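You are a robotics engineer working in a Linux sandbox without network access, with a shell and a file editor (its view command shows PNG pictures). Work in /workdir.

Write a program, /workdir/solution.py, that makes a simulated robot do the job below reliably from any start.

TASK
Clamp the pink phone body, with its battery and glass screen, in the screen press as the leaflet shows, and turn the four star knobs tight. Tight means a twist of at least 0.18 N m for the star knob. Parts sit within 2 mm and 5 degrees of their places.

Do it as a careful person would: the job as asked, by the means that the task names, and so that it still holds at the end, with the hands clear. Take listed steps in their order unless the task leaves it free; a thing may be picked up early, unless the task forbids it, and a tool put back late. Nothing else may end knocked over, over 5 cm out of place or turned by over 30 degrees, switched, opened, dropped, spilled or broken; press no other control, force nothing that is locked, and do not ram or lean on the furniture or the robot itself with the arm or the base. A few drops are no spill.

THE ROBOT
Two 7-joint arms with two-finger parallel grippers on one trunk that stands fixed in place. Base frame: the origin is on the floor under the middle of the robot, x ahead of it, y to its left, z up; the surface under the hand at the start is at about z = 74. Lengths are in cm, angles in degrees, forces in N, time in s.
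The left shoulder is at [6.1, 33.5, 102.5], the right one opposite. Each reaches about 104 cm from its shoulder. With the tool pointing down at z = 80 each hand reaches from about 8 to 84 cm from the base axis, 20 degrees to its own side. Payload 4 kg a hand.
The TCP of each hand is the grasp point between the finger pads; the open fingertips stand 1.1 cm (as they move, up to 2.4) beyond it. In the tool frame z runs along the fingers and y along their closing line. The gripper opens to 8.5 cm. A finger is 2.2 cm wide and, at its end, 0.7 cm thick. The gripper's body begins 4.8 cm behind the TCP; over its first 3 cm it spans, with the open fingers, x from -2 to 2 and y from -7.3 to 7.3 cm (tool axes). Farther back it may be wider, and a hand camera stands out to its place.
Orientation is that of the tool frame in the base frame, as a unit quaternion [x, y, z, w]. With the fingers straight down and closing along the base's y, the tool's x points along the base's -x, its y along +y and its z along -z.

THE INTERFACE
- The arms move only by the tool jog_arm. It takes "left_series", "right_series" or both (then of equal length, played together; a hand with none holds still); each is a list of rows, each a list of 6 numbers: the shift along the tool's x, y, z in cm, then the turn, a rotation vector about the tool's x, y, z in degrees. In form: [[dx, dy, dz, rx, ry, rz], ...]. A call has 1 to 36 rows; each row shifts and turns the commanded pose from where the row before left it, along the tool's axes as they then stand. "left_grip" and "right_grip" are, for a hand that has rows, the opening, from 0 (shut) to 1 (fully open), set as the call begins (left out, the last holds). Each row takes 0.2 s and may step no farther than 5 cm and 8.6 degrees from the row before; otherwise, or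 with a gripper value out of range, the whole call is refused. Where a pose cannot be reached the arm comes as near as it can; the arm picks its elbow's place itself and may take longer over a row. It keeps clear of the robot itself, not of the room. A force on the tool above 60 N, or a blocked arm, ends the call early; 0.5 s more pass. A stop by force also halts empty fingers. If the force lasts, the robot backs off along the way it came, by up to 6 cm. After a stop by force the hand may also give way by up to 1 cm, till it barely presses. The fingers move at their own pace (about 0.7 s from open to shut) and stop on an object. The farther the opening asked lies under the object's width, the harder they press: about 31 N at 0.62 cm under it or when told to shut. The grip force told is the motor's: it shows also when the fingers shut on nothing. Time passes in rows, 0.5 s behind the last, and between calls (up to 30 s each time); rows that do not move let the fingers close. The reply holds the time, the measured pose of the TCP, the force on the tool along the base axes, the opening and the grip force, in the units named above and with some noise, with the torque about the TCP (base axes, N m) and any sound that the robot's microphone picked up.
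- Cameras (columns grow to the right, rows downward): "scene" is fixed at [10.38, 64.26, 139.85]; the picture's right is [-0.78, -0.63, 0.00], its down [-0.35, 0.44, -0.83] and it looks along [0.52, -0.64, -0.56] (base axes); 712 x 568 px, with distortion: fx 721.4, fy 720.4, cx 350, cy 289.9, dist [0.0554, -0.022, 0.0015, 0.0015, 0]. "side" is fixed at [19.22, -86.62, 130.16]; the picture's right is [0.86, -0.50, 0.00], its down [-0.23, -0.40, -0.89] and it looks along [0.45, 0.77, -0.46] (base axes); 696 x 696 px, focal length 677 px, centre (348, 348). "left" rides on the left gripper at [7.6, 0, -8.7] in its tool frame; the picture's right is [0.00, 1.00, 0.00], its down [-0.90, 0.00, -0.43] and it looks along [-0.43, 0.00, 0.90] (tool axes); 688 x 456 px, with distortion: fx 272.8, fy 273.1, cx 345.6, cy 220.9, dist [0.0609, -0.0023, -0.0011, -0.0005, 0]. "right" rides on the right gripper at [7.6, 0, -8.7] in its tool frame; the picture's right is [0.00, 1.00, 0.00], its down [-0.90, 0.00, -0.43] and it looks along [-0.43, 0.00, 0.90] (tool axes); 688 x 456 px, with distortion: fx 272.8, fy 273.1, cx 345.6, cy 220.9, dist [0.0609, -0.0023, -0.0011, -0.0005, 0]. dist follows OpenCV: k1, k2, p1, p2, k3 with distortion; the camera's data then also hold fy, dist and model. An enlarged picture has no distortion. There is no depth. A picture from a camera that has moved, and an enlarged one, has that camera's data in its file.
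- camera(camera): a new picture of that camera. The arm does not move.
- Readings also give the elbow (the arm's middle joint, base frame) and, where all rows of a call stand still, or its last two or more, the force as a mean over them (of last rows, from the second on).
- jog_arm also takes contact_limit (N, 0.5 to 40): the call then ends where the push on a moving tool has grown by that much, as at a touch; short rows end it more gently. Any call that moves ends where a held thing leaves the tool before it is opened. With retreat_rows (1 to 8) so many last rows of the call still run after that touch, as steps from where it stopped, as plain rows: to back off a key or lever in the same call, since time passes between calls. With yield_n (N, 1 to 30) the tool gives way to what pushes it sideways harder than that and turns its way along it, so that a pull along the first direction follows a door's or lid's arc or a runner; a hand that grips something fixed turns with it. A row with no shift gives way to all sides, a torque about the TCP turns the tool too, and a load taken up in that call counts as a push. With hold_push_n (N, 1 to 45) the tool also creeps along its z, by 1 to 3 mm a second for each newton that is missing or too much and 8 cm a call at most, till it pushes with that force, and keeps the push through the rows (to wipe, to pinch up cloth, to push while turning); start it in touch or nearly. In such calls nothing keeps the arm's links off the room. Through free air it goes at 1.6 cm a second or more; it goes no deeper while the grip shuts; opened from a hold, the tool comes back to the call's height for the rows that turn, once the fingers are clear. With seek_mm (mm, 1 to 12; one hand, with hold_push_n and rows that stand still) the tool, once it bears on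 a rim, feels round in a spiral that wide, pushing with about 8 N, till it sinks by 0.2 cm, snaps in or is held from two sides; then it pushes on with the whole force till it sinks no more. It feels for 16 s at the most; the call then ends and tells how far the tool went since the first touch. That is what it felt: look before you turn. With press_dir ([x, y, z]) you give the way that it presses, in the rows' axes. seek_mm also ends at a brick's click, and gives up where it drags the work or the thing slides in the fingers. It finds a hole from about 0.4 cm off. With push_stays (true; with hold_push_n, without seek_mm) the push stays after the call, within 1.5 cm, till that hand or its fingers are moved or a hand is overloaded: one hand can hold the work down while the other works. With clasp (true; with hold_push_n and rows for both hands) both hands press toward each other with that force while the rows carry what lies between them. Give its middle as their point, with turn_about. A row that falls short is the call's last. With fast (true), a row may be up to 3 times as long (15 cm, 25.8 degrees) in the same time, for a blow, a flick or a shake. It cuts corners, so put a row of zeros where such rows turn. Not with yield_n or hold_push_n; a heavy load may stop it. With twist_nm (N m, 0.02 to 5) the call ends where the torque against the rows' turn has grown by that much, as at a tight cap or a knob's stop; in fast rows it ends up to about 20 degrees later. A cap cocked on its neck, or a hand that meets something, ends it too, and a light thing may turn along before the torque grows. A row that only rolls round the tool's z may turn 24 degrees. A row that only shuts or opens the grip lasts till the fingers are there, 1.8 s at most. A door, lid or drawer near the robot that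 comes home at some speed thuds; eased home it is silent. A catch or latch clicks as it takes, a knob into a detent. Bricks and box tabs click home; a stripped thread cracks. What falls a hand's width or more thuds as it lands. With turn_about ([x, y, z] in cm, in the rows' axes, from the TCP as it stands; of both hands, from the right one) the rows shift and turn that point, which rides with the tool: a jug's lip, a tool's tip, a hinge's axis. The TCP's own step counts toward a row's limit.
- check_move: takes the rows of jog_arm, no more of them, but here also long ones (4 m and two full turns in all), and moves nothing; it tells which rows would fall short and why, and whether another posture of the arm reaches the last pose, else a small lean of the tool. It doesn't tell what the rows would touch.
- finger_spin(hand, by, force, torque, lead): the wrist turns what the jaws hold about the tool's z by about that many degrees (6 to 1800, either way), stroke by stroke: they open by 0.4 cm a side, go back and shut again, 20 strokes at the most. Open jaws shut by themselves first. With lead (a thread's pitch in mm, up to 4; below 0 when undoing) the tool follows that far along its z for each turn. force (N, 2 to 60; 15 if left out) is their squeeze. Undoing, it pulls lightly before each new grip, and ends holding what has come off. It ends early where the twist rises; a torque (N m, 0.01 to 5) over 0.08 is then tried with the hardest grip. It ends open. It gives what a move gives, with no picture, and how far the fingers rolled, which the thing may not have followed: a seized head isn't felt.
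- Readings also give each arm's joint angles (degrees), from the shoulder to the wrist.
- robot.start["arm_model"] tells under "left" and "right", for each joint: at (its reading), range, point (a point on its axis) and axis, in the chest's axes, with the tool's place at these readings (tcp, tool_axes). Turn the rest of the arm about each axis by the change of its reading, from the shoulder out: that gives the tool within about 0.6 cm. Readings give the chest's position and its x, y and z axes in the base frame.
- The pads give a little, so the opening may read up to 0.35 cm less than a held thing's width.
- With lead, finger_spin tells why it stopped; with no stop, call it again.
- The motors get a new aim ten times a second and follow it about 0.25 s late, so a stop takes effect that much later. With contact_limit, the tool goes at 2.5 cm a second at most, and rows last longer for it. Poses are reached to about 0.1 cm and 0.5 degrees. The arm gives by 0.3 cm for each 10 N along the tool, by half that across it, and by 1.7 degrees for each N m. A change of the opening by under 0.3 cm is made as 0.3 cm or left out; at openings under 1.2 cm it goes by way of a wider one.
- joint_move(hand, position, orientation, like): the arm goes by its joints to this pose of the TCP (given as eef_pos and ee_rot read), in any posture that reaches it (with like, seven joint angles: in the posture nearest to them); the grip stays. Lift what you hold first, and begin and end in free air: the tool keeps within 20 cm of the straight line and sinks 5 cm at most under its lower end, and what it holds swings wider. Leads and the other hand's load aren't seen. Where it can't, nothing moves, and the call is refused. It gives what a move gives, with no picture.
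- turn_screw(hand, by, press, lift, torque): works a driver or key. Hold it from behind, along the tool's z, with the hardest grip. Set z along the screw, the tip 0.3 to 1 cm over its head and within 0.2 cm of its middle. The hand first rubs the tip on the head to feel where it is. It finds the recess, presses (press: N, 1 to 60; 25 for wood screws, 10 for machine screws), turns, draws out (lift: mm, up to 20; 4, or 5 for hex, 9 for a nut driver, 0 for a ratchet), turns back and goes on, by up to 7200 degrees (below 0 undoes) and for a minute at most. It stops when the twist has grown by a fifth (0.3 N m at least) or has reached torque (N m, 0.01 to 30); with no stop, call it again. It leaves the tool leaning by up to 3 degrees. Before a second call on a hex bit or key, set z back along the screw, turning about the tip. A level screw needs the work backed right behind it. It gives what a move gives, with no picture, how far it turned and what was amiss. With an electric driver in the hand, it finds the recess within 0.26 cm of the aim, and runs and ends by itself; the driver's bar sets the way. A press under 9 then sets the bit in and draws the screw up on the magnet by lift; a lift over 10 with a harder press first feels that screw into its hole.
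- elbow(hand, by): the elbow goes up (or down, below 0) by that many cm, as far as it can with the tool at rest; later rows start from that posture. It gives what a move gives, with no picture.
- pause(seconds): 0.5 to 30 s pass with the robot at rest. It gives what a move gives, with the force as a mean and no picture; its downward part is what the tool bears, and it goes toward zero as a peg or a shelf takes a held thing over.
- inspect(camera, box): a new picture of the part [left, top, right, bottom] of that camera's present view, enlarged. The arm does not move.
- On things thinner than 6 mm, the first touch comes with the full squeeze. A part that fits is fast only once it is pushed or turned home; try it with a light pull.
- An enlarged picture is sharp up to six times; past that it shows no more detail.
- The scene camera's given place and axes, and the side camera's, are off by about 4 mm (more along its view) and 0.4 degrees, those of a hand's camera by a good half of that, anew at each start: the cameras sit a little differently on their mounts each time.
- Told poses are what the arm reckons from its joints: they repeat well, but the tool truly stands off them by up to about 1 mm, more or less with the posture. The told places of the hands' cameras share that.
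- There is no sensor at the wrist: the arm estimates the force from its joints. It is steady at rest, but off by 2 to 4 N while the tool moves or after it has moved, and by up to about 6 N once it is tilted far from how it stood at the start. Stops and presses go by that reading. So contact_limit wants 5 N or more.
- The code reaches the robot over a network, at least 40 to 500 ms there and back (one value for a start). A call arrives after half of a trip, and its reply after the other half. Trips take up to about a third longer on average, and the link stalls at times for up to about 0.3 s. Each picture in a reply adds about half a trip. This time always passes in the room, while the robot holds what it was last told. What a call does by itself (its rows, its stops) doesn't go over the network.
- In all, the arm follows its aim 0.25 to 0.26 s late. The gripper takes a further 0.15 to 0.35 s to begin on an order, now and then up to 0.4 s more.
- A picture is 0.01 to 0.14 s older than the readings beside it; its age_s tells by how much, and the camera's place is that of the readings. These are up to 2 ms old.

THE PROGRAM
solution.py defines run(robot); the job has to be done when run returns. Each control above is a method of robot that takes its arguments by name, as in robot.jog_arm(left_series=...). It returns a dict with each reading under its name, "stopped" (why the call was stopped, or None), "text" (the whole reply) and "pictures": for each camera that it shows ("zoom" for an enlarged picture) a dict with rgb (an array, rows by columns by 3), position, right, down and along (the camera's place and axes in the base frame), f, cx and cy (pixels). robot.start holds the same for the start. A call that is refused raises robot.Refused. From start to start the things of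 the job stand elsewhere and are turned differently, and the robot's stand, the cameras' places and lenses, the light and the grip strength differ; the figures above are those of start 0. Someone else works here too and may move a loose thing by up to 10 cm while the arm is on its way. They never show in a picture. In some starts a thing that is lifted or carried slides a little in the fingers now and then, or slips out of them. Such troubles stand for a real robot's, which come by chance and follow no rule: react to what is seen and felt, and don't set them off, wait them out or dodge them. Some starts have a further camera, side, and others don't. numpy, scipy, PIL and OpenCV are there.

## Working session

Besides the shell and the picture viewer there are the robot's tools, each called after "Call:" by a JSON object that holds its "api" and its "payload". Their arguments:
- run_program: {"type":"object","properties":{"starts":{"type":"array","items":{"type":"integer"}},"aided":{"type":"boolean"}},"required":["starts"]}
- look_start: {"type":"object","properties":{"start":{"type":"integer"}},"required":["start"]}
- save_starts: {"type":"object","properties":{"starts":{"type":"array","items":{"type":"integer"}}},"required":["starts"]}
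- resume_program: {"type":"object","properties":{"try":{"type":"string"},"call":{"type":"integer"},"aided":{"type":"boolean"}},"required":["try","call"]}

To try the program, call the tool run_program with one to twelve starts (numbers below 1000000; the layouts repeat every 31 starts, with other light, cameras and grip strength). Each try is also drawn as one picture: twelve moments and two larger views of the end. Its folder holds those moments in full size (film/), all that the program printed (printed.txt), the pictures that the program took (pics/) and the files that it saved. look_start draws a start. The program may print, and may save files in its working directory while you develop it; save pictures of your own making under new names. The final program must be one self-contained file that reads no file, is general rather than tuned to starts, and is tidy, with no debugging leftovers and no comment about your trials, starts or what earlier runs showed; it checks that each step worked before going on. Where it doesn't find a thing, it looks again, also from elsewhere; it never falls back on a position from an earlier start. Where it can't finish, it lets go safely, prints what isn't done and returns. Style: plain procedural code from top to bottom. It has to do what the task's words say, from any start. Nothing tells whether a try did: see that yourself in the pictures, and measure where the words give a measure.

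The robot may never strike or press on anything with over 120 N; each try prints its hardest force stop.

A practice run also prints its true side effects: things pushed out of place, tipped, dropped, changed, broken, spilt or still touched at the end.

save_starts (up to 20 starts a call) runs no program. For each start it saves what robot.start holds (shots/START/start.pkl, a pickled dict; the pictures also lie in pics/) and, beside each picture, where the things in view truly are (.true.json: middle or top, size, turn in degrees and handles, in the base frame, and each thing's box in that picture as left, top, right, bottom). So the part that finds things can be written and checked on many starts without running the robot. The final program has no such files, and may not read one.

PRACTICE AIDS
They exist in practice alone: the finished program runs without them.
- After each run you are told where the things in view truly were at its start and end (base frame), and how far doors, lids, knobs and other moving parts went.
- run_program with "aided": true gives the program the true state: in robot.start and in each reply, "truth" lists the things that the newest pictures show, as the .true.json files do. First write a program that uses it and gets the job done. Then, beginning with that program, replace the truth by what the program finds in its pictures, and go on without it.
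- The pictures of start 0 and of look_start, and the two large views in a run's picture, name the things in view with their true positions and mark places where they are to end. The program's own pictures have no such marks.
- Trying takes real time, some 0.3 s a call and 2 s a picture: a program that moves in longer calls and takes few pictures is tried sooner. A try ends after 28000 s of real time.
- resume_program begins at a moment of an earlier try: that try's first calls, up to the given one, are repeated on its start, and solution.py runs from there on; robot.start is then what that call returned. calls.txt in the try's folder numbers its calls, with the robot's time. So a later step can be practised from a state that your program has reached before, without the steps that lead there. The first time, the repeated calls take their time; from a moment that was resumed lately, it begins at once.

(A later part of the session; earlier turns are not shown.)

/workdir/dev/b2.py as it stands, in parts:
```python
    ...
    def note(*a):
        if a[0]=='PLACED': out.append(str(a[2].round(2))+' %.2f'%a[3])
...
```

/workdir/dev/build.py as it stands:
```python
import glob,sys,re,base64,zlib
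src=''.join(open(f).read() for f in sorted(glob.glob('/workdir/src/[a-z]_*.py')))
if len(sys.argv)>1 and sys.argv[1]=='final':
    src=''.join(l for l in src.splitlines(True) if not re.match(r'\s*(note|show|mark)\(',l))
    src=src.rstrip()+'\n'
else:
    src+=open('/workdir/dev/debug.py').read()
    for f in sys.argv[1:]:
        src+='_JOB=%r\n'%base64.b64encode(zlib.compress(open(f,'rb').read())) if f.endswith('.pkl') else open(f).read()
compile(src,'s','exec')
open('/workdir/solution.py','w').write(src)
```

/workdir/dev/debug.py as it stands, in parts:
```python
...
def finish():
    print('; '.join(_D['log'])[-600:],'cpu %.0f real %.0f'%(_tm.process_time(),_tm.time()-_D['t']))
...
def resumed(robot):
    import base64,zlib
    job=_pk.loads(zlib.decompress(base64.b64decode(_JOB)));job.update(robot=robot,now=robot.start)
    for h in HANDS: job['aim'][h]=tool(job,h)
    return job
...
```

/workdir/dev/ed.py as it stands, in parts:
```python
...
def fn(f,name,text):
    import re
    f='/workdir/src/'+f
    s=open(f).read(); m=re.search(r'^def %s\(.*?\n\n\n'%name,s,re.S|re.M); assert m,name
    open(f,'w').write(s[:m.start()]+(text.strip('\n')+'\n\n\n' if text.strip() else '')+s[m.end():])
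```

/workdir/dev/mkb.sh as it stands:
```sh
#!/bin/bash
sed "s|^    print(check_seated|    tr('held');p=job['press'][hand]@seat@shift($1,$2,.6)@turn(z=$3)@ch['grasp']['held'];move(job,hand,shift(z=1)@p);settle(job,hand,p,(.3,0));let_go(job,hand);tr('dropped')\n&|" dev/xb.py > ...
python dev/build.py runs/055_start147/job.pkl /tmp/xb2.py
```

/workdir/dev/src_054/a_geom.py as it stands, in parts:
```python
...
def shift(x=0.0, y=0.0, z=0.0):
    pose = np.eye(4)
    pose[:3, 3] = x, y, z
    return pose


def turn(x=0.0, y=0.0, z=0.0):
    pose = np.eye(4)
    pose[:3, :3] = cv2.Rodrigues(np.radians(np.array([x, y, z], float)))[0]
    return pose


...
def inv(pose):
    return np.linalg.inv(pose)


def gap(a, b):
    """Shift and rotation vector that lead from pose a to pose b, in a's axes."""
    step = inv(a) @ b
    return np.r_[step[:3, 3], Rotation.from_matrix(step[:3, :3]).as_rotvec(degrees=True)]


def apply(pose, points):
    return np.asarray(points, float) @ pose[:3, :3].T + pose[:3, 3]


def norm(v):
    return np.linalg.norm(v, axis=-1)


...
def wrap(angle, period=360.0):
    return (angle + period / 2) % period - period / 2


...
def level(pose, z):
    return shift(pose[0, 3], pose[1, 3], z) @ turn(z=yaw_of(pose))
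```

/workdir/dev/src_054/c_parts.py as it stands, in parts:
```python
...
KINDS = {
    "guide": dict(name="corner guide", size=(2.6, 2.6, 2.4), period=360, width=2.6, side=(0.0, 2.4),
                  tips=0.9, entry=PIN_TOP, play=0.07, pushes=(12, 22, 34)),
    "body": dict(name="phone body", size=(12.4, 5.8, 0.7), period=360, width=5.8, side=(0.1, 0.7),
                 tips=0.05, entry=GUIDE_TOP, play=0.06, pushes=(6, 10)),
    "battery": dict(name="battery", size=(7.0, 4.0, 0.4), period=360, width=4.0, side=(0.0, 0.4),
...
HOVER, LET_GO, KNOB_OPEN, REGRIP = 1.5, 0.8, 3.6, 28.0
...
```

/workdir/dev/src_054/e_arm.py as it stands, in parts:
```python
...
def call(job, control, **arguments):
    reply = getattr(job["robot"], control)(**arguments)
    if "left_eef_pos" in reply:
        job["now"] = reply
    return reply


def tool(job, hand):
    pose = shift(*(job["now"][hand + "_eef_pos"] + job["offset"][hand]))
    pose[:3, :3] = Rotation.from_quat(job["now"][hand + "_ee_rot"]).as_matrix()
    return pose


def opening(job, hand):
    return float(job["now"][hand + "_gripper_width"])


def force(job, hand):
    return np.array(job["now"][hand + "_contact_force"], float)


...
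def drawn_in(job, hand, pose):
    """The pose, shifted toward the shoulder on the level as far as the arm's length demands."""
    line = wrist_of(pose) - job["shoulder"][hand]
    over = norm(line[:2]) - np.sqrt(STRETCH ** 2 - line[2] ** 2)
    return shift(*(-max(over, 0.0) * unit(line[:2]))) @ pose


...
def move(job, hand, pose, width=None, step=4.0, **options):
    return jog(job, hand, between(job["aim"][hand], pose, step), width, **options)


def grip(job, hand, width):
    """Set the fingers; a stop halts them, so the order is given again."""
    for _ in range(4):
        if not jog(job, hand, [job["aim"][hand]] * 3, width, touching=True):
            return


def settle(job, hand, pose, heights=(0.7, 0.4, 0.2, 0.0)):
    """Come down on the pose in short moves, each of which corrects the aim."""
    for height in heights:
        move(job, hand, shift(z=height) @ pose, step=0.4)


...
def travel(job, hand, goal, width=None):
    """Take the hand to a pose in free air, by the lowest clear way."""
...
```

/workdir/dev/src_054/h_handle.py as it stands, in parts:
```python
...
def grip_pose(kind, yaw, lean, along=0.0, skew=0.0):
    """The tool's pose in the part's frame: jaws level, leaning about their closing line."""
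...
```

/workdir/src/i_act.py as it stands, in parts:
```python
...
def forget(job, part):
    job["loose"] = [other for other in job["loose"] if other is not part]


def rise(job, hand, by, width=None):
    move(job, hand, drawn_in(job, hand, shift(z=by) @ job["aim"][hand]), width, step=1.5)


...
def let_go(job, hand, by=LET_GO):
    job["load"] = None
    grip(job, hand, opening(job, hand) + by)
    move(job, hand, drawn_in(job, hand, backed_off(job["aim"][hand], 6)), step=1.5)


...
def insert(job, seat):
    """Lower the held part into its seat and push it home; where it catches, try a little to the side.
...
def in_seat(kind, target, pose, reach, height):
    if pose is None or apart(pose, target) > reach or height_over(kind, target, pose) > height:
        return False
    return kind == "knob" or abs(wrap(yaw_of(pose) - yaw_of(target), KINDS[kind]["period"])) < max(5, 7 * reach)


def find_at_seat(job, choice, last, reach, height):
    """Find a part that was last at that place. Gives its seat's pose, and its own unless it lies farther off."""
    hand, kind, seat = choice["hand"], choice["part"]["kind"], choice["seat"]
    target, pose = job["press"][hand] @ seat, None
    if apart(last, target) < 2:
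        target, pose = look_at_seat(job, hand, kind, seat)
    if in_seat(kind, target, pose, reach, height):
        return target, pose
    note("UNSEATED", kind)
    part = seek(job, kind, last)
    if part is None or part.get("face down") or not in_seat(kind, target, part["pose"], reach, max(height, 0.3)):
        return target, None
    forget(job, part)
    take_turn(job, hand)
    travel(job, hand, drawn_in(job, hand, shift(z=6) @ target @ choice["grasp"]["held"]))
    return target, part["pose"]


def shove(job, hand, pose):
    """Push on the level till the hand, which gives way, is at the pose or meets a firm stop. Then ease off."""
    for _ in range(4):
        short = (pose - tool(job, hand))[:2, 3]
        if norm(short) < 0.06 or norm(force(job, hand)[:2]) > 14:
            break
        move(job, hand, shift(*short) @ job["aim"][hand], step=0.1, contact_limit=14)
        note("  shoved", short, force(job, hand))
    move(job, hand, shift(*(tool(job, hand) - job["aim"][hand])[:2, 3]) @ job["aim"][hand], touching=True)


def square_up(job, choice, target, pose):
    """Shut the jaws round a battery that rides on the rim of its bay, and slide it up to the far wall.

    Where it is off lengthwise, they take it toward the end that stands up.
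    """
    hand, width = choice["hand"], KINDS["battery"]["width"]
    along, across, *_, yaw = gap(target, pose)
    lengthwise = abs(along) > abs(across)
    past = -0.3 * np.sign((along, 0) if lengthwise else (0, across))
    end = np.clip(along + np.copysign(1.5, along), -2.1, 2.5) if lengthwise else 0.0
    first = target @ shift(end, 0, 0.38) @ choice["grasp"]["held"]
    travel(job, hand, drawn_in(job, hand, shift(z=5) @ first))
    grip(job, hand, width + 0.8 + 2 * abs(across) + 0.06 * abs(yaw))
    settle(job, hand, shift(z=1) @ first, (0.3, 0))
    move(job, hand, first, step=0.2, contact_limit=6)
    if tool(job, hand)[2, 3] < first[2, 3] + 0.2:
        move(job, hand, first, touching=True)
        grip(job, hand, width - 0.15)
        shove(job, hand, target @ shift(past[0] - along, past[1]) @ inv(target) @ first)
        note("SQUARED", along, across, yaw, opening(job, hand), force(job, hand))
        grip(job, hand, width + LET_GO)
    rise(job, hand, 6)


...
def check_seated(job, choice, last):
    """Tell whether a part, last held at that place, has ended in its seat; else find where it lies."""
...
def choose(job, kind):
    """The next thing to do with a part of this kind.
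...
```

Call:
{"api": "resume_program", "payload": {"try": "054_start147", "call": 227, "aided": true}}

```text
start 147: the program ran to its end; ended at 329 s after 19 calls; force stops 0; side effects: none; picture: runs/064_start147/film.png
truly, at the start (base frame, cm): corner guide middle [47.5, 15.3, 75.2], turned -23.0 degrees; corner guide middle [50.3, 3.0, 75.2], turned 77.0 degrees; corner guide middle [44.6, 9.4, 75.2], turned -63.0 degrees; corner guide middle [49.3, -16.4, 75.2], turned 71.0 degrees; pink phone body middle [44.6, 37.5, 75.3], turned -9.0 degrees; slim battery middle [43.2, 28.6, 75.2], turned -9.0 degrees; glass screen middle [68.7, 46.9, 75.1], turned -20.0 degrees; foam pad middle [65.6, 38.4, 75.3], turned -20.0 degrees; pressure plate middle [44.9, -4.1, 74.5], turned 175.0 degrees; cross bar middle [58.9, -9.2, 74.5], turned 57.0 degrees; cross bar middle [79.0, -13.0, 74.5], turned 78.0 degrees; star knob middle [43.1, -17.7, 75.0], turned 108.0 degrees; star knob middle [68.5, -8.5, 75.0], turned -179.0 degrees; star knob middle [74.3, 26.0, 75.0], turned -36.0 degrees; star knob middle [67.7, 0.8, 75.0], turned -115.0 degrees; parts rest middle [43.9, 33.0, 74.5], turned -99.0 degrees
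truly, at the end (base frame, cm): corner guide middle [63.6, 20.7, 76.6], turned -1.0 degrees; corner guide middle [58.3, 20.8, 76.6], turned 89.0 degrees; corner guide middle [63.3, 8.8, 76.6], turned -91.0 degrees; corner guide middle [58.0, 8.9, 76.6], turned 179.0 degrees; pink phone body middle [60.8, 14.8, 75.9], turned -91.0 degrees; slim battery middle [43.2, 28.6, 75.2], turned -9.0 degrees; glass screen middle [68.7, 46.9, 75.1], turned -20.0 degrees; foam pad middle [65.6, 38.4, 75.3], turned -20.0 degrees; pressure plate middle [44.9, -4.1, 74.5], turned 175.0 degrees; cross bar middle [58.9, -9.2, 74.5], turned 57.0 degrees; cross bar middle [79.0, -13.0, 74.5], turned 78.0 degrees; star knob middle [43.1, -17.7, 75.0], turned 108.0 degrees; star knob middle [68.5, -8.5, 75.0], turned -179.0 degrees; star knob middle [74.3, 26.0, 75.0], turned -36.0 degrees; star knob middle [67.7, 0.8, 75.0], turned -115.0 degrees; purple cell middle [52.4, -43.5, 77.6], turned -90.0 degrees
held [([60.5, 14.9, 75.9], -90.0, 0), ([43.2, 28.6, 75.2], -9.0, 0)] [43.   28.62 78.81] 5.44 0.0 [-0.1 -1.   1.4]
dropped [([60.8, 14.8, 75.9], -91.0, 0), ([43.2, 28.6, 75.2], -9.0, 0)] [60.48 15.55 84.94] 6.25 0.0 [ 0.9  0.2 -1.1]
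False
end [([60.8, 14.8, 75.9], -91.0, 0), ([43.2, 28.6, 75.2], -9.0, 0)] [54.63 17.9  99.06] 8.51 0.0 [-0.2 -1.4 -0.9]
[9 312s] UNSEATED battery cpu 7 real 311
```

Call:
{"api": "resume_program", "payload": {"try": "054_start147", "call": 235, "aided": true}}

```text
start 147: the program ran to its end; ended at 444 s after 110 calls; force stops 0; side effects: none; picture: runs/065_start147/film.png
truly, at the start (base frame, cm): corner guide middle [47.5, 15.3, 75.2], turned -23.0 degrees; corner guide middle [50.3, 3.0, 75.2], turned 77.0 degrees; corner guide middle [44.6, 9.4, 75.2], turned -63.0 degrees; corner guide middle [49.3, -16.4, 75.2], turned 71.0 degrees; pink phone body middle [44.6, 37.5, 75.3], turned -9.0 degrees; slim battery middle [43.2, 28.6, 75.2], turned -9.0 degrees; glass screen middle [68.7, 46.9, 75.1], turned -20.0 degrees; foam pad middle [65.6, 38.4, 75.3], turned -20.0 degrees; pressure plate middle [44.9, -4.1, 74.5], turned 175.0 degrees; cross bar middle [58.9, -9.2, 74.5], turned 57.0 degrees; cross bar middle [79.0, -13.0, 74.5], turned 78.0 degrees; star knob middle [43.1, -17.7, 75.0], turned 108.0 degrees; star knob middle [68.5, -8.5, 75.0], turned -179.0 degrees; star knob middle [74.3, 26.0, 75.0], turned -36.0 degrees; star knob middle [67.7, 0.8, 75.0], turned -115.0 degrees; parts rest middle [43.9, 33.0, 74.5], turned -99.0 degrees
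truly, at the end (base frame, cm): corner guide middle [63.2, 20.9, 76.6], turned 0.0 degrees; corner guide middle [57.8, 20.9, 76.6], turned 90.0 degrees; corner guide middle [63.2, 9.0, 76.6], turned -90.0 degrees; corner guide middle [57.8, 9.0, 76.6], turned 180.0 degrees; pink phone body middle [60.6, 15.0, 75.9], turned -90.0 degrees; slim battery middle [60.0, 16.2, 76.4], turned -90.0 degrees; glass screen middle [68.7, 46.9, 75.1], turned -20.0 degrees; foam pad middle [65.6, 38.4, 75.3], turned -20.0 degrees; pressure plate middle [44.9, -4.1, 74.5], turned 175.0 degrees; cross bar middle [58.9, -9.2, 74.5], turned 57.0 degrees; cross bar middle [79.0, -13.0, 74.5], turned 78.0 degrees; star knob middle [43.1, -17.7, 75.0], turned 108.0 degrees; star knob middle [68.5, -8.5, 75.0], turned -179.0 degrees; star knob middle [74.3, 26.0, 75.0], turned -36.0 degrees; star knob middle [67.7, 0.8, 75.0], turned -115.0 degrees; press base middle [60.5, 15.0, 76.9], turned -90.0 degrees
held [([60.5, 14.9, 75.9], -90.0, 0), ([60.3, 16.0, 77.8], -90.0, 4)] [60.5  15.99 80.27] 4.0 24.3 [ 1.2 -0.2  1.2]
dropped [([60.4, 15.0, 75.9], -90.0, 0), ([59.9, 16.2, 76.4], -90.0, 6)] [60.48 15.66 84.84] 4.0 0.1 [ 0.  -0.7 -0.8]
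before [([60.6, 15.0, 75.9], -90.0, 0), ([60.0, 16.2, 76.4], -90.0, 5)] [60.32 16.09 78.96] 3.89 1.8 [-1.4 -0.7  4.8]
shoved [([60.6, 15.0, 75.9], -90.0, 0), ([60.0, 16.2, 76.4], -90.0, 5)] [60.73 16.1  78.98] 3.85 0.8 [-3.   0.4  3.3]
squared [([60.6, 15.0, 75.9], -90.0, 0), ([60.0, 16.2, 76.4], -90.0, 5)] [60.72 16.1  84.62] 4.85 0.1 [-0.2  0.1  0.5]
before [([60.6, 15.0, 75.9], -90.0, 0), ([60.0, 16.2, 76.4], -90.0, 5)] [60.62 16.07 78.97] 3.89 1.3 [-2.1 -1.3  4.3]
shoved [([60.6, 15.0, 75.9], -90.0, 0), ([60.0, 16.2, 76.4], -90.0, 5)] [60.88 16.12 78.96] 3.89 1.2 [-2.4 -0.3  5.5]
squared [([60.6, 15.0, 75.9], -90.0, 0), ([60.0, 16.2, 76.4], -90.0, 5)] [60.88 16.2  84.68] 4.85 0.1 [-0.2 -1.8  0. ]
before [([60.6, 15.0, 75.9], -90.0, 0), ([60.0, 16.2, 76.4], -90.0, 5)] [60.59 16.1  78.98] 3.89 1.3 [-2.1 -1.1  4.4]
shoved [([60.6, 15.0, 75.9], -90.0, 0), ([60.0, 16.2, 76.4], -90.0, 5)] [60.88 16.09 78.95] 3.92 2.0 [-3.7  0.   5. ]
squared [([60.6, 15.0, 75.9], -90.0, 0), ([60.0, 16.2, 76.4], -90.0, 5)] [60.87 16.07 84.68] 4.85 0.1 [-0.3 -0.1  0.9]
before [([60.6, 15.0, 75.9], -90.0, 0), ([60.0, 16.2, 76.4], -90.0, 5)] [60.63 16.12 78.98] 3.89 1.4 [-1.8  0.3  5.3]
shoved [([60.6, 15.0, 75.9], -90.0, 0), ([60.0, 16.2, 76.4], -90.0, 5)] [60.84 16.13 78.96] 3.92 2.3 [-2.9 -0.5  4.8]
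squared [([60.6, 15.0, 75.9], -90.0, 0), ([60.0, 16.2, 76.4], -90.0, 5)] [60.91 16.18 84.68] 4.85 0.0 [-0.9 -0.8 -1.1]
before [([60.6, 15.0, 75.9], -90.0, 0), ([60.0, 16.2, 76.4], -90.0, 5)] [60.55 16.14 78.98] 3.89 1.4 [-2.2 -2.   5.3]
shoved [([60.6, 15.0, 75.9], -90.0, 0), ([60.0, 16.2, 76.4], -90.0, 5)] [60.86 16.1  78.97] 3.89 1.5 [-3.2  0.6  5.1]
squared [([60.6, 15.0, 75.9], -90.0, 0), ([60.0, 16.2, 76.4], -90.0, 5)] [60.89 16.05 84.69] 4.85 0.0 [-1.3 -0.5 -1. ]
False
end [([60.6, 15.0, 75.9], -90.0, 0), ([60.0, 16.2, 76.4], -90.0, 5)] [57.06  9.41 90.91] 8.51 0.0 [-0.7 -0.5  0.1]
[23 338s] SQUARED -0.09 -0.57 -0.11 3.85 [-3.   0.4  3.3]; [41 358s] SQUARED -0.07 -0.58 -0.08 3.89 [-2.4 -0.3  5.5]; [58 376s] SQUARED -0.1 -0.57 -0.09 3.92 [-3.7  0.   5. ]; [75 394s] SQUARED -0.09 -0.57 -0.07 3.92 [-2.9 -0.5  4.8]; [92 413s] SQUARED -0.1 -0.58 -0.08 3.89 [-3.2  0.6  5.1] cpu 13 real 219
```

```bash
cd /workdir && cat > /tmp/e.py <<'EOF'
import sys; sys.path.insert(0,'dev')
from ed import *
fn('i_act.py','shove','''def shove(job, hand, pose):
    """Push on the level till the hand, which gives way, is at the pose or meets a firm stop. Then ease off."""
    aim = pose
    for _ in range(4):
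        stopped = move(job, hand, aim, step=0.1, contact_limit=14)
        short = (pose - tool(job, hand))[:2, 3]
        note("  shoved", short, force(job, hand))
        if stopped or norm(short) < 0.06 or norm(force(job, hand)[:2]) > 14:
            break
        aim = shift(*short) @ aim
    move(job, hand, shift(*(tool(job, hand) - job["aim"][hand])[:2, 3]) @ job["aim"][hand], touching=True)
''')
fn('i_act.py','square_up','''def square_up(job, choice, target, pose):
    """Shut the jaws round a battery that rides on the rim of its bay, and slide it up to the far wall.

    Where it is off lengthwise, they take it toward the end that stands up.
    """
    hand, width = choice["hand"], KINDS["battery"]["width"]
    along, across = gap(target, pose)[:2]
    way = np.sign((along, 0) if abs(along) > abs(across) else (0, across))
    end = np.clip(along + 1.5 * way[0], -2.1, 2.5) - along
    grasp = shift(end, 0, 0.32) @ grip_pose("battery", choice["grasp"]["yaw"], choice["grasp"]["lean"])
    first = level(pose, target[2, 3]) @ grasp
    travel(job, hand, drawn_in(job, hand, shift(z=5) @ first))
    grip(job, hand, width + LET_GO)
    settle(job, hand, shift(z=1) @ first, (0.3, 0))
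    move(job, hand, first, step=0.2, contact_limit=6)
    if tool(job, hand)[2, 3] < first[2, 3] + 0.2:
        move(job, hand, first, touching=True)
        grip(job, hand, width - 0.15)
        shove(job, hand, target @ shift(*(-0.3 * way)) @ grasp)
        note("SQUARED", along, across, opening(job, hand), force(job, hand))
        grip(job, hand, width + LET_GO)
    rise(job, hand, 6)
'''.replace('grip_pose("battery", choice["grasp"]["yaw"], choice["grasp"]["lean"])','choice["grasp"]["held"]'))
EOF
python /tmp/e.py; dev/mkb.sh 0.6 0 0; grep -n "battery" runs/054_start145/calls.txt | head -3; ls runs/055_start147 runs/053* | head -40
```

```text
runs/053_start143:
calls.txt
dbg_0040_scan.jpg
dbg_0041_sight_foam.jpg
dbg_0042_sight_guide.jpg
dbg_0043_sight_glass.jpg
dbg_0044_sight_battery.jpg
dbg_0045_sight_knob.jpg
dbg_0047_scan.jpg
dbg_0048_sight_body.jpg
dbg_0049_sight_bar.jpg
dbg_0052_scan.jpg
dbg_0053_sight_plate.jpg
dbg_0054_sight_guide.jpg
dbg_0055_sight_guide.jpg
dbg_0056_sight_knob.jpg
dbg_0057_sight_knob.jpg
dbg_0058_sight_knob.jpg
dbg_0059_sight_knob.jpg
dbg_0060_sight_bar.jpg
dbg_0062_scan.jpg
dbg_0063_sight_guide.jpg
dbg_0065_sight_guide.jpg
dbg_0073_held_guide.jpg
dbg_0075_held_guide.jpg
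dbg_0076_press.jpg
dbg_0082_held_guide.jpg
dbg_0084_held_guide.jpg
dbg_0087_press.jpg
dbg_0088_placed_guide.jpg
dbg_0090_sight_guide.jpg
dbg_0098_held_guide.jpg
dbg_0100_held_guide.jpg
dbg_0101_press.jpg
dbg_0107_held_guide.jpg
dbg_0109_held_guide.jpg
dbg_0112_press.jpg
dbg_0113_placed_guide.jpg
dbg_0115_sight_guide.jpg
dbg_0135_fallen0_guide.jpg
```

Call:
{"api": "resume_program", "payload": {"try": "054_start147", "call": 235, "aided": true}}

```text
start 147: the program ran to its end; ended at 406 s after 72 calls; force stops 0; side effects: none; picture: runs/066_start147/film.png
truly, at the start (base frame, cm): corner guide middle [47.5, 15.3, 75.2], turned -23.0 degrees; corner guide middle [50.3, 3.0, 75.2], turned 77.0 degrees; corner guide middle [44.6, 9.4, 75.2], turned -63.0 degrees; corner guide middle [49.3, -16.4, 75.2], turned 71.0 degrees; pink phone body middle [44.6, 37.5, 75.3], turned -9.0 degrees; slim battery middle [43.2, 28.6, 75.2], turned -9.0 degrees; glass screen middle [68.7, 46.9, 75.1], turned -20.0 degrees; foam pad middle [65.6, 38.4, 75.3], turned -20.0 degrees; pressure plate middle [44.9, -4.1, 74.5], turned 175.0 degrees; cross bar middle [58.9, -9.2, 74.5], turned 57.0 degrees; cross bar middle [79.0, -13.0, 74.5], turned 78.0 degrees; star knob middle [43.1, -17.7, 75.0], turned 108.0 degrees; star knob middle [68.5, -8.5, 75.0], turned -179.0 degrees; star knob middle [74.3, 26.0, 75.0], turned -36.0 degrees; star knob middle [67.7, 0.8, 75.0], turned -115.0 degrees; parts rest middle [43.9, 33.0, 74.5], turned -99.0 degrees
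truly, at the end (base frame, cm): corner guide middle [63.2, 20.9, 76.6], turned 0.0 degrees; corner guide middle [57.8, 20.9, 76.6], turned 90.0 degrees; corner guide middle [63.2, 9.0, 76.6], turned -90.0 degrees; corner guide middle [57.8, 9.0, 76.6], turned 180.0 degrees; pink phone body middle [60.6, 14.9, 75.9], turned -90.0 degrees; slim battery middle [60.6, 16.1, 76.1], turned -90.0 degrees; glass screen middle [68.7, 46.9, 75.1], turned -20.0 degrees; foam pad middle [65.6, 38.4, 75.3], turned -20.0 degrees; pressure plate middle [44.9, -4.1, 74.5], turned 175.0 degrees; cross bar middle [58.9, -9.2, 74.5], turned 57.0 degrees; cross bar middle [79.0, -13.0, 74.5], turned 78.0 degrees; star knob middle [43.1, -17.7, 75.0], turned 108.0 degrees; star knob middle [68.5, -8.5, 75.0], turned -179.0 degrees; star knob middle [74.3, 26.0, 75.0], turned -36.0 degrees; star knob middle [67.7, 0.8, 75.0], turned -115.0 degrees; press base middle [60.5, 15.0, 76.9], turned -90.0 degrees
held [([60.5, 14.9, 75.9], -90.0, 0), ([60.3, 16.0, 77.8], -90.0, 4)] [60.5  15.99 80.27] 4.0 24.3 [ 1.2 -0.2  1.2]
dropped [([60.4, 15.0, 75.9], -90.0, 0), ([59.9, 16.2, 76.4], -90.0, 6)] [60.52 15.69 84.92] 4.0 0.0 [ 0.5 -1.  -1.1]
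before [([60.4, 15.0, 75.9], -90.0, 0), ([59.9, 16.2, 76.4], -90.0, 7)] [59.8  16.21 78.55] 3.92 0.0 [-0.2 -1.5  2.9]
shoved [([60.5, 15.0, 75.9], -90.0, 0), ([60.2, 16.2, 76.3], -90.0, 7)] [60.09 16.16 78.55] 3.89 0.0 [0.4 0.  2.4]
squared [([60.6, 15.0, 75.9], -90.0, 0), ([60.2, 16.2, 76.3], -90.0, 7)] [60.12 16.13 84.57] 4.88 0.1 [-0.5 -1.9 -0.3]
before [([60.6, 15.0, 75.9], -90.0, 0), ([60.2, 16.2, 76.3], -90.0, 7)] [60.14 16.22 78.53] 3.89 0.1 [0.3 0.1 2. ]
shoved [([60.6, 15.0, 75.9], -90.0, 0), ([60.6, 16.2, 76.3], -90.0, 7)] [60.55 16.19 78.59] 3.85 0.1 [-1.1 -0.2  1.6]
squared [([60.6, 15.0, 75.9], -90.0, 0), ([60.6, 16.2, 76.3], -90.0, 7)] [60.56 16.15 84.54] 4.85 0.1 [-0.5 -0.2 -0.4]
True
end [([60.6, 14.9, 75.9], -90.0, 0), ([60.6, 16.1, 76.1], -90.0, 0)] [60.53 14.61 85.67] 5.99 0.2 [-0.5 -1.1 -1. ]
[20 336s] SQUARED -0.09 -0.58 3.89 [0.4 0.  2.4]; [37 357s] SQUARED -0.01 -0.39 3.85 [-1.1 -0.2  1.6] cpu 1 real 147
```

```bash
cd /workdir && cut -c1-330 runs/066_start147/log.txt | head -50
```

```text
[2 316s]    <jog_arm> stopped in row 1 (left hand): the held thing left the tool; the commanded pose is now the measured one
[8 322s]   press [ 0.03 -0.1   0.    0.02  0.09 -0.09] 0.79 0.66 56.82
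[9 322s] PLACED battery [-0.09 -0.58  0.2  -5.61 -0.03 -0.08] 0.93 0.93 0.65
[18 336s]    <jog_arm> stopped in row 9 (left hand): the force on the tool changed by as much as was asked; the commanded pose now lies on the row's line, as far along as the tool got
[18 336s]   shoved [0.67 0.01] [-0.6 -0.2  1. ]
[20 336s] SQUARED -0.09 -0.58 3.89 [0.4 0.  2.4]
[24 340s]   press [-0.02  0.04  0.    0.02  0.07  0.04] 0.74 0.56 60.5
[25 340s] PLACED battery [-0.01 -0.39  0.18 -6.95 -0.05 -0.11] 0.93 0.93 0.7
[34 353s]   shoved [0.54 0.01] [-10.5   0.9   4.6]
[35 356s]   shoved [0.3  0.05] [-15.7   1.1   6.4]
[37 357s] SQUARED -0.01 -0.39 3.85 [-1.1 -0.2  1.6]
[41 360s]   press [-0.02  0.06  0.    0.02  0.07 -0.05] 0.76 0.59 60.08
[42 360s] PLACED battery [ 0.01  0.03  0.15 -4.8  -0.2  -0.47] 0.87 0.88 0.7
[46 369s]    <jog_arm> stopped in row 13 (left hand): the force on the tool changed by as much as was asked; the commanded pose now lies on the row's line, as far along as the tool got
[46 369s]   tamped 15 0.18
[50 375s]    <jog_arm> stopped in row 12 (left hand): the force on the tool changed by as much as was asked; the commanded pose now lies on the row's line, as far along as the tool got
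[50 375s]   tamped 15 0.18
[54 381s]    <jog_arm> stopped in row 13 (left hand): the force on the tool changed by as much as was asked; the commanded pose now lies on the row's line, as far along as the tool got
[54 381s]   tamped 15 0.11
[58 388s]    <jog_arm> stopped in row 17 (left hand): the force on the tool changed by as much as was asked; the commanded pose now lies on the row's line, as far along as the tool got
[58 388s]   tamped 25 -0.02
[62 395s]    <jog_arm> stopped in row 16 (left hand): the force on the tool changed by as much as was asked; the commanded pose now lies on the row's line, as far along as the tool got
[62 395s]   tamped 25 -0.03
[66 402s]    <jog_arm> stopped in row 17 (left hand): the force on the tool changed by as much as was asked; the commanded pose now lies on the row's line, as far along as the tool got
[66 402s]   tamped 25 -0.01
[69 405s]   press [ 0.03  0.07  0.    0.02  0.07 -0.03] 0.81 0.52 57.34
[70 405s] PLACED battery [ 0.03  0.06 -0.07  0.34 -0.11  0.18] 0.92 0.93 0.59
[71 405s]   press [-0.   -0.01  0.   -0.12  0.15 -0.01] 0.71 0.69 128.73
[71 405s]   phone shift [ 0.09 -0.03]
```

```bash
cd /workdir && for d in runs/05[0-3]_* runs/04[3-9]_*; do if [ -f $d/log.txt ]; then echo $d $(head -1 $d/calls.txt | cut -c1-60); grep -E "PLAN battery|held battery|PLACED battery" $d/log.txt | cut -c1-150 | tail -4; fi; done 2>/dev/null | tail -60
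```

```text
runs/050_start143 1 0.1 s camera
[51 434s]   held battery [ 0.03 -0.   -0.01  0.16 -0.04  0.03] 0.91 0.9 0.56 4.01
[53 437s]   held battery [-0.    0.    0.    0.08  0.14 -0.02] 0.83 0.81 0.51 4.01
[63 446s] PLACED battery [ 0.04 -0.02  0.23  0.44 -0.44  0.06] 0.93 0.93 0.56
[79 470s] PLACED battery [ 0.03  0.01 -0.09  0.56  0.02  0.18] 0.93 0.93 0.6
runs/051_start143 1 0.1 s camera
[23 428s]   held battery [ 0.01 -0.01 -0.    0.07 -0.04 -0.07] 0.92 0.91 0.55 4.01
[25 430s]   held battery [ 0.   -0.    0.    0.08  0.14  0.04] 0.83 0.81 0.51 4.01
[35 440s] PLACED battery [ 0.06 -0.04  0.26  0.37 -0.5   0.33] 0.94 0.94 0.62
[63 486s] PLACED battery [ 0.04  0.04 -0.08  0.58  0.06  0.15] 0.93 0.93 0.53
runs/052_start143 1 0.1 s camera
[384 592s]   held battery [ 0.05  0.    0.01 -0.03  0.26  0.03] 0.93 0.91 0.66 4.01
[386 597s]   held battery [-0.    0.01 -0.    0.06  0.11 -0.12] 0.8 0.74 0.53 4.01
[396 606s] PLACED battery [ 0.01 -0.02  0.09  0.36 -0.35  0.04] 0.91 0.91 0.52
[412 629s] PLACED battery [ 0.   -0.02 -0.07  0.25  0.   -0.09] 0.92 0.92 0.57
runs/052_start16 1 0.2 s camera
[291 478s]   held battery [ 0.03 -0.04  0.01  0.1   0.07 -0.14] 0.93 0.91 0.53 4.0
[293 483s]   held battery [ 0.   -0.    0.   -0.03  0.07  0.04] 0.86 0.82 0.54 4.0
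[303 494s] PLACED battery [-0.01  0.03  0.28  0.28 -0.3  -0.02] 0.92 0.92 0.64
[322 523s] PLACED battery [ 0.03  0.04 -0.08  0.31 -0.06  0.24] 0.92 0.92 0.61
runs/052_start29 1 0.3 s camera
[392 803s]   held battery [-0.03  0.03 -0.02 -0.16  0.01  0.05] 0.94 0.92 0.74 4.0
[394 807s]   held battery [ 0.    0.   -0.01 -0.03  0.02  0.05] 0.93 0.91 0.73 4.0
[404 820s] PLACED battery [-0.01  0.02  0.28 -0.19  0.05 -0.06] 0.93 0.93 0.71
[420 850s] PLACED battery [-0.02  0.01 -0.09 -0.43  0.09  0.17] 0.93 0.93 0.69
runs/052_start5 1 0.2 s camera
[237 355s]   held battery [ 0.03 -0.05  0.01  0.09  0.09  0.25] 0.95 0.93 0.74 3.99
[239 360s]   held battery [-0.    0.01  0.01  0.15  0.14 -0.15] 0.78 0.72 0.54 3.99
[249 371s] PLACED battery [ 0.    0.02  0.06  0.65 -0.34  0.02] 0.92 0.92 0.5
[266 397s] PLACED battery [ 0.02  0.05 -0.1   0.77  0.1   0.15] 0.92 0.93 0.53
runs/053_start143 1 0.1 s camera
[309 464s]   held battery [ 0.01 -0.01  0.01 -0.25 -0.11 -0.07] 0.93 0.92 0.71 4.01
[311 468s]   held battery [ 0.    0.   -0.01 -0.03  0.04  0.  ] 0.92 0.91 0.72 4.01
[321 477s] PLACED battery [-0.    0.05  0.27 -0.25  0.08  0.26] 0.92 0.92 0.73
[338 500s] PLACED battery [-0.02  0.05 -0.07 -0.43  0.08  0.22] 0.92 0.92 0.69
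runs/053_start22 1 0.1 s camera
[376 600s]   held battery [-0.01  0.01  0.    0.07  0.18 -0.25] 0.95 0.93 0.81 4.0
[378 604s]   held battery [-0.01  0.01 -0.    0.12  0.19 -0.12] 0.77 0.71 0.53 4.0
[388 612s] PLACED battery [-0.03  0.02  0.28  0.31 -0.21  0.46] 0.94 0.94 0.59
[404 635s] PLACED battery [ 0.04  0.05 -0.07  0.81  0.17  0.32] 0.93 0.94 0.53
runs/053_start5 1 0.2 s camera
[380 649s]   held battery [-0.01 -0.02 -0.01  0.14  0.09  0.37] 0.95 0.93 0.76 3.99
[382 653s]   held battery [-0.01  0.01 -0.01  0.21  0.22 -0.16] 0.78 0.71 0.54 3.99
[392 664s] PLACED battery [ 0.03  0.02  0.26  0.38 -0.22 -0.07] 0.93 0.93 0.57
[408 690s] PLACED battery [ 0.03  0.06 -0.1   0.69  0.06  0.13] 0.93 0.93 0.53
runs/053_start9 1 0.3 s camera
[375 756s]   held battery [ 0.01  0.07  0.01 -0.24  0.03  0.3 ] 0.95 0.93 0.73 3.99
[377 761s]   held battery [-0.    0.   -0.   -0.18 -0.01  0.05] 0.93 0.9 0.73 3.99
[387 774s] PLACED battery [-0.01 -0.    0.29 -0.42  0.1   0.2 ] 0.94 0.94 0.71
[404 805s] PLACED battery [-0.03  0.05 -0.08 -0.54  0.1   0.17] 0.94 0.94 0.69
runs/043_start143 1 0.1 s camera
[242 319s]   held battery [ 0.   -0.03 -0.01  0.12  0.09 -0.08] 0.95 0.93 0.69 4.01
[244 324s]   held battery [-0.    0.   -0.    0.07  0.11 -0.1 ] 0.81 0.76 0.53 4.01
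[254 334s] PLACED battery [-0.03 -0.    0.14 -0.19  0.42  0.47] 0.94 0.94 0.59
[271 358s] PLACED battery [ 0.02  0.01 -0.08  0.57  0.06  0.29] 0.93 0.93 0.59
runs/043_start29 1 0.3 s camera
runs/044_start29 1 0.3 s camera
runs/047_start143 1 0.1 s camera
runs/048_start143 1 0.1 s camera
runs/049_start143 1 0.1 s camera
```

```bash
cd /workdir && ls runs/052_start5/job_* runs/053_start9/job_* | tr '\n' ' '; grep PLAN runs/052_start5/log.txt | tail -5 | cut -c1-200;  grep PLAN runs/053_start9/log.txt | tail -5| cut -c1-200
cat > dev/xb.py <<'EOF'

def run(robot):
    job=resumed(robot)
    ch=choose(job,'battery');hand=ch['hand'];seat=ch['seat'];forget(job,ch['part'])
    print(hand,ch['grasp']['lean'],ch['grasp']['yaw'])
    def tr(tag):
        r=call(job,'camera',camera=hand)
        d={t['name'].split()[-1]:t for t in r['truth'] if 'name' in t}
        if 'battery' in d and 'body' in d:
            B=shift(*d['body']['centre'])@turn(z=d['body']['yaw'])
            print(tag,apply(inv(B),d['battery']['centre'])+(1.2,0,0),wrap(d['battery']['yaw']-d['body']['yaw']),d['battery'].get('tilt'),end='; ')
    global square_up
    _s=square_up
    def square_up(*a):
        _s(*a);tr('sq')
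    for n,(a,b,c) in enumerate(_OFF):
        T=job['press'][hand]@seat
        p=T@shift(a,b,.6)@turn(z=c)@ch['grasp']['held'];move(job,hand,shift(z=1)@p);settle(job,hand,p,(.3,0));let_go(job,hand);tr('\ndrop')
        if n==len(_OFF)-1: break
        target,pose=find_at_seat(job,ch,T,2,.9)
        for k in range(4):
            if pose is None or (in_seat('battery',target,pose,.15,.9) and abs(gap(target,pose)[5])<2): break
            square_up(job,ch,target,pose);target,pose=find_at_seat(job,ch,target,2,.9)
        if pose is None: break
        p=level(pose,target[2,3])@shift(z=.3)@ch['grasp']['held'];grip(job,hand,4.7);settle(job,hand,p,(1,.5,.2,0));grip(job,hand,3.1)
        if opening(job,hand)<3.7: grip(job,hand,4.8);rise(job,hand,6);break
        rise(job,hand,1.5)
        if opening(job,hand)<3.7: grip(job,hand,4.8);rise(job,hand,5);break
    print(check_seated(job,ch,job['press'][hand]@seat));tr('end')
    finish()
EOF
echo "_OFF=[(.6,0,0),(-.6,0,0),(.5,.5,0),(-.4,-.4,3),(0,0,7),(0,.9,4)]" > /tmp/off.py
```

```text
runs/052_start5/job_0066.pkl runs/052_start5/job_0091.pkl runs/052_start5/job_0117.pkl runs/052_start5/job_0142.pkl runs/052_start5/job_0169.pkl runs/052_start5/job_0186.pkl runs/052_start5/job_0211.pkl runs/052_start5/job_0227.pkl runs/052_start5/job_0267.pkl runs/052_start5/job_0283.pkl runs/053_start9/job_0062.pkl runs/053_start9/job_0088.pkl runs/053_start9/job_0114.pkl runs/053_start9/job_0140.pkl runs/053_start9/job_0165.pkl runs/053_start9/job_0181.pkl runs/053_start9/job_0210.pkl runs/053_start9/job_0227.pkl runs/053_start9/job_0256.pkl runs/053_start9/job_0282.pkl runs/053_start9/job_0312.pkl runs/053_start9/job_0341.pkl runs/053_start9/job_0365.pkl runs/053_start9/job_0405.pkl runs/053_start9/job_0422.pkl runs/053_start9/job_0451.pkl runs/053_start9/job_0468.pkl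 runs/053_start9/job_0497.pkl [186 283s] PLAN body left [  -0.     -0.     -2.03   -0.     -0.   -180.  ] 7.2 [44.51  7.99 73.95] 0 ['seat']
[211 316s] PLAN battery left [  -0.     -0.     -2.41   -0.     -0.   -180.  ] 5.4 [44.56 21.55 74.94] 0 []
[227 342s] PLAN battery left [  -0.     -0.     -2.41   -0.     -0.   -180.  ] 5.4 [44.51  7.99 73.95] 0 ['seat']
[267 397s] PLAN glass left [   0.03    0.     -1.98   -0.     -0.   -180.  ] 7.2 [69.53 40.16 74.93] 0 []
[283 425s] PLAN glass right [   0.03    0.     -1.98   -0.     -0.   -180.  ] 7.2 [44.51  7.98 73.95] 0 ['seat']
[405 805s] PLAN glass left [-0.04  0.   -2.11  0.   -8.    0.  ] 7.2 [70.04 37.58 74.95] 0 []
[422 843s] PLAN glass right [   4.92    0.     -2.14   73.21    0.   -164.44] 7.2 [40.56 20.06 73.96] 0 []
[451 905s] PLAN glass left [-0.04  0.   -2.11  0.   -8.    0.  ] 7.2 [33.88  0.5  73.96] 0 []
[468 946s] PLAN glass right [   4.92    0.     -2.14   73.21    0.   -164.44] 7.2 [40.53 19.95 73.96] 0 []
[497 1007s] PLAN glass left [-0.03  0.   -1.98  0.    0.    0.  ] 7.2 [34.    0.4  73.96] 0 ['seat']
```

```bash
cd /workdir && python dev/build.py runs/052_start5/job_0227.pkl dev/xb.py /tmp/off.py
```

```text
(no output)
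```

Call:
{"api": "resume_program", "payload": {"try": "052_start5", "call": 239, "aided": true}}

```text
start 5: the program ran to its end; ended at 463 s after 67 calls; force stops 0; side effects: none; picture: runs/067_start5/film.png
truly, at the start (base frame, cm): corner guide middle [41.6, -25.4, 75.2], turned -6.0 degrees; corner guide middle [40.9, 5.9, 75.2], turned 179.0 degrees; corner guide middle [73.5, -18.4, 75.2], turned 69.0 degrees; corner guide middle [49.5, 1.6, 75.2], turned -164.0 degrees; pink phone body middle [42.4, 30.2, 75.3], turned 14.0 degrees; slim battery middle [44.6, 21.5, 75.2], turned 14.0 degrees; glass screen middle [69.5, 40.0, 75.1], turned -2.0 degrees; foam pad middle [69.2, 31.0, 75.3], turned -2.0 degrees; pressure plate middle [64.0, -23.5, 74.5], turned -67.0 degrees; cross bar middle [72.7, 18.7, 74.5], turned -15.0 degrees; cross bar middle [82.8, -19.0, 74.5], turned 155.0 degrees; star knob middle [58.6, -10.0, 75.0], turned 122.0 degrees; star knob middle [43.1, -14.8, 75.0], turned -162.0 degrees; star knob middle [72.9, -2.4, 75.0], turned -99.0 degrees; star knob middle [46.1, -24.4, 75.0], turned -98.0 degrees; purple cell middle [52.4, -36.5, 77.6], turned -90.0 degrees
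truly, at the end (base frame, cm): corner guide middle [63.2, 16.0, 76.6], turned 0.0 degrees; corner guide middle [63.2, 4.0, 76.6], turned -90.0 degrees; corner guide middle [57.8, 16.0, 76.6], turned 90.0 degrees; corner guide middle [57.8, 4.0, 76.6], turned 180.0 degrees; pink phone body middle [60.6, 10.0, 75.9], turned -90.0 degrees; slim battery middle [60.6, 11.1, 76.1], turned -90.0 degrees; glass screen middle [69.5, 40.0, 75.1], turned -2.0 degrees; foam pad middle [69.2, 31.0, 75.3], turned -2.0 degrees; pressure plate middle [64.0, -23.5, 74.5], turned -67.0 degrees; cross bar middle [72.7, 18.7, 74.5], turned -15.0 degrees; cross bar middle [82.8, -19.0, 74.5], turned 155.0 degrees; star knob middle [58.6, -10.0, 75.0], turned 122.0 degrees; star knob middle [43.1, -14.8, 75.0], turned -162.0 degrees; star knob middle [72.9, -2.4, 75.0], turned -99.0 degrees; star knob middle [46.1, -24.4, 75.0], turned -98.0 degrees; press base middle [60.5, 10.0, 76.9], turned -90.0 degrees
left 0 180

drop [0.6 0.  0.4] 0.0 4; sq [0.  0.  0.3] 0.0 2; True
end [0.1 0.  0.2] 0.0 0; [8 367s] UNSEATED battery; [34 418s] SQUARED 0.62 -0.14 3.89 [-2.5 -2.6  2.8] cpu 13 real 372
```

```bash
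cd /workdir && echo "_OFF=[(-.6,0,0)]" > /tmp/off.py; python dev/build.py runs/052_start5/job_0227.pkl dev/xb.py /tmp/off.py
```

```text
(no output)
```

Call:
{"api": "resume_program", "payload": {"try": "052_start5", "call": 239, "aided": true}}

```text
start 5: the program ran to its end; ended at 419 s after 44 calls; force stops 0; side effects: none; picture: runs/068_start5/film.png
truly, at the start (base frame, cm): corner guide middle [41.6, -25.4, 75.2], turned -6.0 degrees; corner guide middle [40.9, 5.9, 75.2], turned 179.0 degrees; corner guide middle [73.5, -18.4, 75.2], turned 69.0 degrees; corner guide middle [49.5, 1.6, 75.2], turned -164.0 degrees; pink phone body middle [42.4, 30.2, 75.3], turned 14.0 degrees; slim battery middle [44.6, 21.5, 75.2], turned 14.0 degrees; glass screen middle [69.5, 40.0, 75.1], turned -2.0 degrees; foam pad middle [69.2, 31.0, 75.3], turned -2.0 degrees; pressure plate middle [64.0, -23.5, 74.5], turned -67.0 degrees; cross bar middle [72.7, 18.7, 74.5], turned -15.0 degrees; cross bar middle [82.8, -19.0, 74.5], turned 155.0 degrees; star knob middle [58.6, -10.0, 75.0], turned 122.0 degrees; star knob middle [43.1, -14.8, 75.0], turned -162.0 degrees; star knob middle [72.9, -2.4, 75.0], turned -99.0 degrees; star knob middle [46.1, -24.4, 75.0], turned -98.0 degrees; purple cell middle [52.4, -36.5, 77.6], turned -90.0 degrees
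truly, at the end (base frame, cm): corner guide middle [63.2, 15.9, 76.6], turned 0.0 degrees; corner guide middle [63.2, 4.0, 76.6], turned -90.0 degrees; corner guide middle [57.9, 16.0, 76.6], turned 90.0 degrees; corner guide middle [57.9, 4.0, 76.6], turned -180.0 degrees; pink phone body middle [60.6, 10.0, 75.9], turned -90.0 degrees; slim battery middle [60.6, 11.2, 76.1], turned -90.0 degrees; glass screen middle [69.5, 40.0, 75.1], turned -2.0 degrees; foam pad middle [69.2, 31.0, 75.3], turned -2.0 degrees; pressure plate middle [64.0, -23.5, 74.5], turned -67.0 degrees; cross bar middle [72.7, 18.7, 74.5], turned -15.0 degrees; cross bar middle [82.8, -19.0, 74.5], turned 155.0 degrees; star knob middle [58.6, -10.0, 75.0], turned 122.0 degrees; star knob middle [43.1, -14.8, 75.0], turned -162.0 degrees; star knob middle [72.9, -2.4, 75.0], turned -99.0 degrees; star knob middle [46.1, -24.4, 75.0], turned -98.0 degrees; press base middle [60.5, 10.0, 76.9], turned -90.0 degrees
left 0 180

drop [-0.5 -0.1  0.4] 0.0 4; sq [0.  0.1 0.3] -1.0 2; True
end [0.  0.  0.2] 0.0 0; [21 387s] SQUARED -0.59 -0.03 3.93 [-2.  -1.2  1.3] cpu 1 real 68
```

```bash
cd /workdir && echo "_OFF=[(.5,.5,0)]" > /tmp/off.py; python dev/build.py runs/052_start5/job_0227.pkl dev/xb.py /tmp/off.py
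```

```text
(no output)
```

Call:
{"api": "resume_program", "payload": {"try": "052_start5", "call": 239, "aided": true}}

```text
start 5: the program ran to its end; ended at 444 s after 53 calls; force stops 0; side effects: none; picture: runs/069_start5/film.png
truly, at the start (base frame, cm): corner guide middle [41.6, -25.4, 75.2], turned -6.0 degrees; corner guide middle [40.9, 5.9, 75.2], turned 179.0 degrees; corner guide middle [73.5, -18.4, 75.2], turned 69.0 degrees; corner guide middle [49.5, 1.6, 75.2], turned -164.0 degrees; pink phone body middle [42.4, 30.2, 75.3], turned 14.0 degrees; slim battery middle [44.6, 21.5, 75.2], turned 14.0 degrees; glass screen middle [69.5, 40.0, 75.1], turned -2.0 degrees; foam pad middle [69.2, 31.0, 75.3], turned -2.0 degrees; pressure plate middle [64.0, -23.5, 74.5], turned -67.0 degrees; cross bar middle [72.7, 18.7, 74.5], turned -15.0 degrees; cross bar middle [82.8, -19.0, 74.5], turned 155.0 degrees; star knob middle [58.6, -10.0, 75.0], turned 122.0 degrees; star knob middle [43.1, -14.8, 75.0], turned -162.0 degrees; star knob middle [72.9, -2.4, 75.0], turned -99.0 degrees; star knob middle [46.1, -24.4, 75.0], turned -98.0 degrees; purple cell middle [52.4, -36.5, 77.6], turned -90.0 degrees
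truly, at the end (base frame, cm): corner guide middle [63.2, 15.9, 76.6], turned 0.0 degrees; corner guide middle [63.2, 4.0, 76.6], turned -90.0 degrees; corner guide middle [57.9, 16.0, 76.6], turned 90.0 degrees; corner guide middle [57.8, 4.1, 76.6], turned 180.0 degrees; pink phone body middle [60.6, 10.0, 75.9], turned -90.0 degrees; slim battery middle [60.5, 11.1, 76.1], turned -90.0 degrees; glass screen middle [69.5, 40.0, 75.1], turned -2.0 degrees; foam pad middle [69.2, 31.0, 75.3], turned -2.0 degrees; pressure plate middle [64.0, -23.5, 74.5], turned -67.0 degrees; cross bar middle [72.7, 18.7, 74.5], turned -15.0 degrees; cross bar middle [82.8, -19.0, 74.5], turned 155.0 degrees; star knob middle [58.6, -10.0, 75.0], turned 122.0 degrees; star knob middle [43.1, -14.8, 75.0], turned -162.0 degrees; star knob middle [72.9, -2.4, 75.0], turned -99.0 degrees; star knob middle [46.1, -24.4, 75.0], turned -98.0 degrees; press base middle [60.5, 10.0, 76.9], turned -90.0 degrees
left 0 180

drop [0.6 0.5 0.6] 0.0 0; sq [ 0.  -0.1  0.4] 0.0 7; True
end [ 0.1 -0.1  0.2] 0.0 0; [8 367s] UNSEATED battery; [30 412s] SQUARED 0.5 0.52 3.99 [-0.9 -1.4  1. ] cpu 12 real 96
```

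```bash
cd /workdir && echo "_OFF=[(0,0,7)]" > /tmp/off.py; python dev/build.py runs/052_start5/job_0227.pkl dev/xb.py /tmp/off.py
```

```text
(no output)
```

Call:
{"api": "resume_program", "payload": {"try": "052_start5", "call": 239, "aided": true}}

```text
start 5: the program ran to its end; ended at 457 s after 68 calls; force stops 0; side effects: none; picture: runs/070_start5/film.png
truly, at the start (base frame, cm): corner guide middle [41.6, -25.4, 75.2], turned -6.0 degrees; corner guide middle [40.9, 5.9, 75.2], turned 179.0 degrees; corner guide middle [73.5, -18.4, 75.2], turned 69.0 degrees; corner guide middle [49.5, 1.6, 75.2], turned -164.0 degrees; pink phone body middle [42.4, 30.2, 75.3], turned 14.0 degrees; slim battery middle [44.6, 21.5, 75.2], turned 14.0 degrees; glass screen middle [69.5, 40.0, 75.1], turned -2.0 degrees; foam pad middle [69.2, 31.0, 75.3], turned -2.0 degrees; pressure plate middle [64.0, -23.5, 74.5], turned -67.0 degrees; cross bar middle [72.7, 18.7, 74.5], turned -15.0 degrees; cross bar middle [82.8, -19.0, 74.5], turned 155.0 degrees; star knob middle [58.6, -10.0, 75.0], turned 122.0 degrees; star knob middle [43.1, -14.8, 75.0], turned -162.0 degrees; star knob middle [72.9, -2.4, 75.0], turned -99.0 degrees; star knob middle [46.1, -24.4, 75.0], turned -98.0 degrees; purple cell middle [52.4, -36.5, 77.6], turned -90.0 degrees
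truly, at the end (base frame, cm): corner guide middle [63.2, 16.0, 76.6], turned 0.0 degrees; corner guide middle [63.2, 4.0, 76.6], turned -90.0 degrees; corner guide middle [57.8, 16.0, 76.6], turned 90.0 degrees; corner guide middle [57.8, 4.1, 76.6], turned 180.0 degrees; pink phone body middle [60.6, 10.0, 75.9], turned -90.0 degrees; slim battery middle [60.6, 11.1, 76.1], turned -90.0 degrees; glass screen middle [69.5, 40.0, 75.1], turned -2.0 degrees; foam pad middle [69.2, 31.0, 75.3], turned -2.0 degrees; pressure plate middle [64.0, -23.5, 74.5], turned -67.0 degrees; cross bar middle [72.7, 18.7, 74.5], turned -15.0 degrees; cross bar middle [82.8, -19.0, 74.5], turned 155.0 degrees; star knob middle [58.6, -10.0, 75.0], turned 122.0 degrees; star knob middle [43.1, -14.8, 75.0], turned -162.0 degrees; star knob middle [72.9, -2.4, 75.0], turned -99.0 degrees; star knob middle [46.1, -24.4, 75.0], turned -98.0 degrees; press base middle [60.5, 10.0, 76.9], turned -90.0 degrees
left 0 180

drop [ 0.1 -0.1  0.6] 7.0 0; sq [ 0.5 -0.1  0.4] 0.0 4; sq [0.1 0.  0.3] 0.0 3; True
end [0.1 0.  0.2] 0.0 0; [18 382s] SQUARED -0.07 -0.05 3.99 [-2.7 -0.1 -0.7]; [33 403s] SQUARED 0.41 -0.03 3.89 [-0.8 -1.8  2.7] cpu 1 real 134
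```

```bash
cd /workdir && echo "_OFF=[(-.4,-.9,-4)]" > /tmp/off.py; python dev/build.py runs/052_start5/job_0227.pkl dev/xb.py /tmp/off.py
```

```text
(no output)
```

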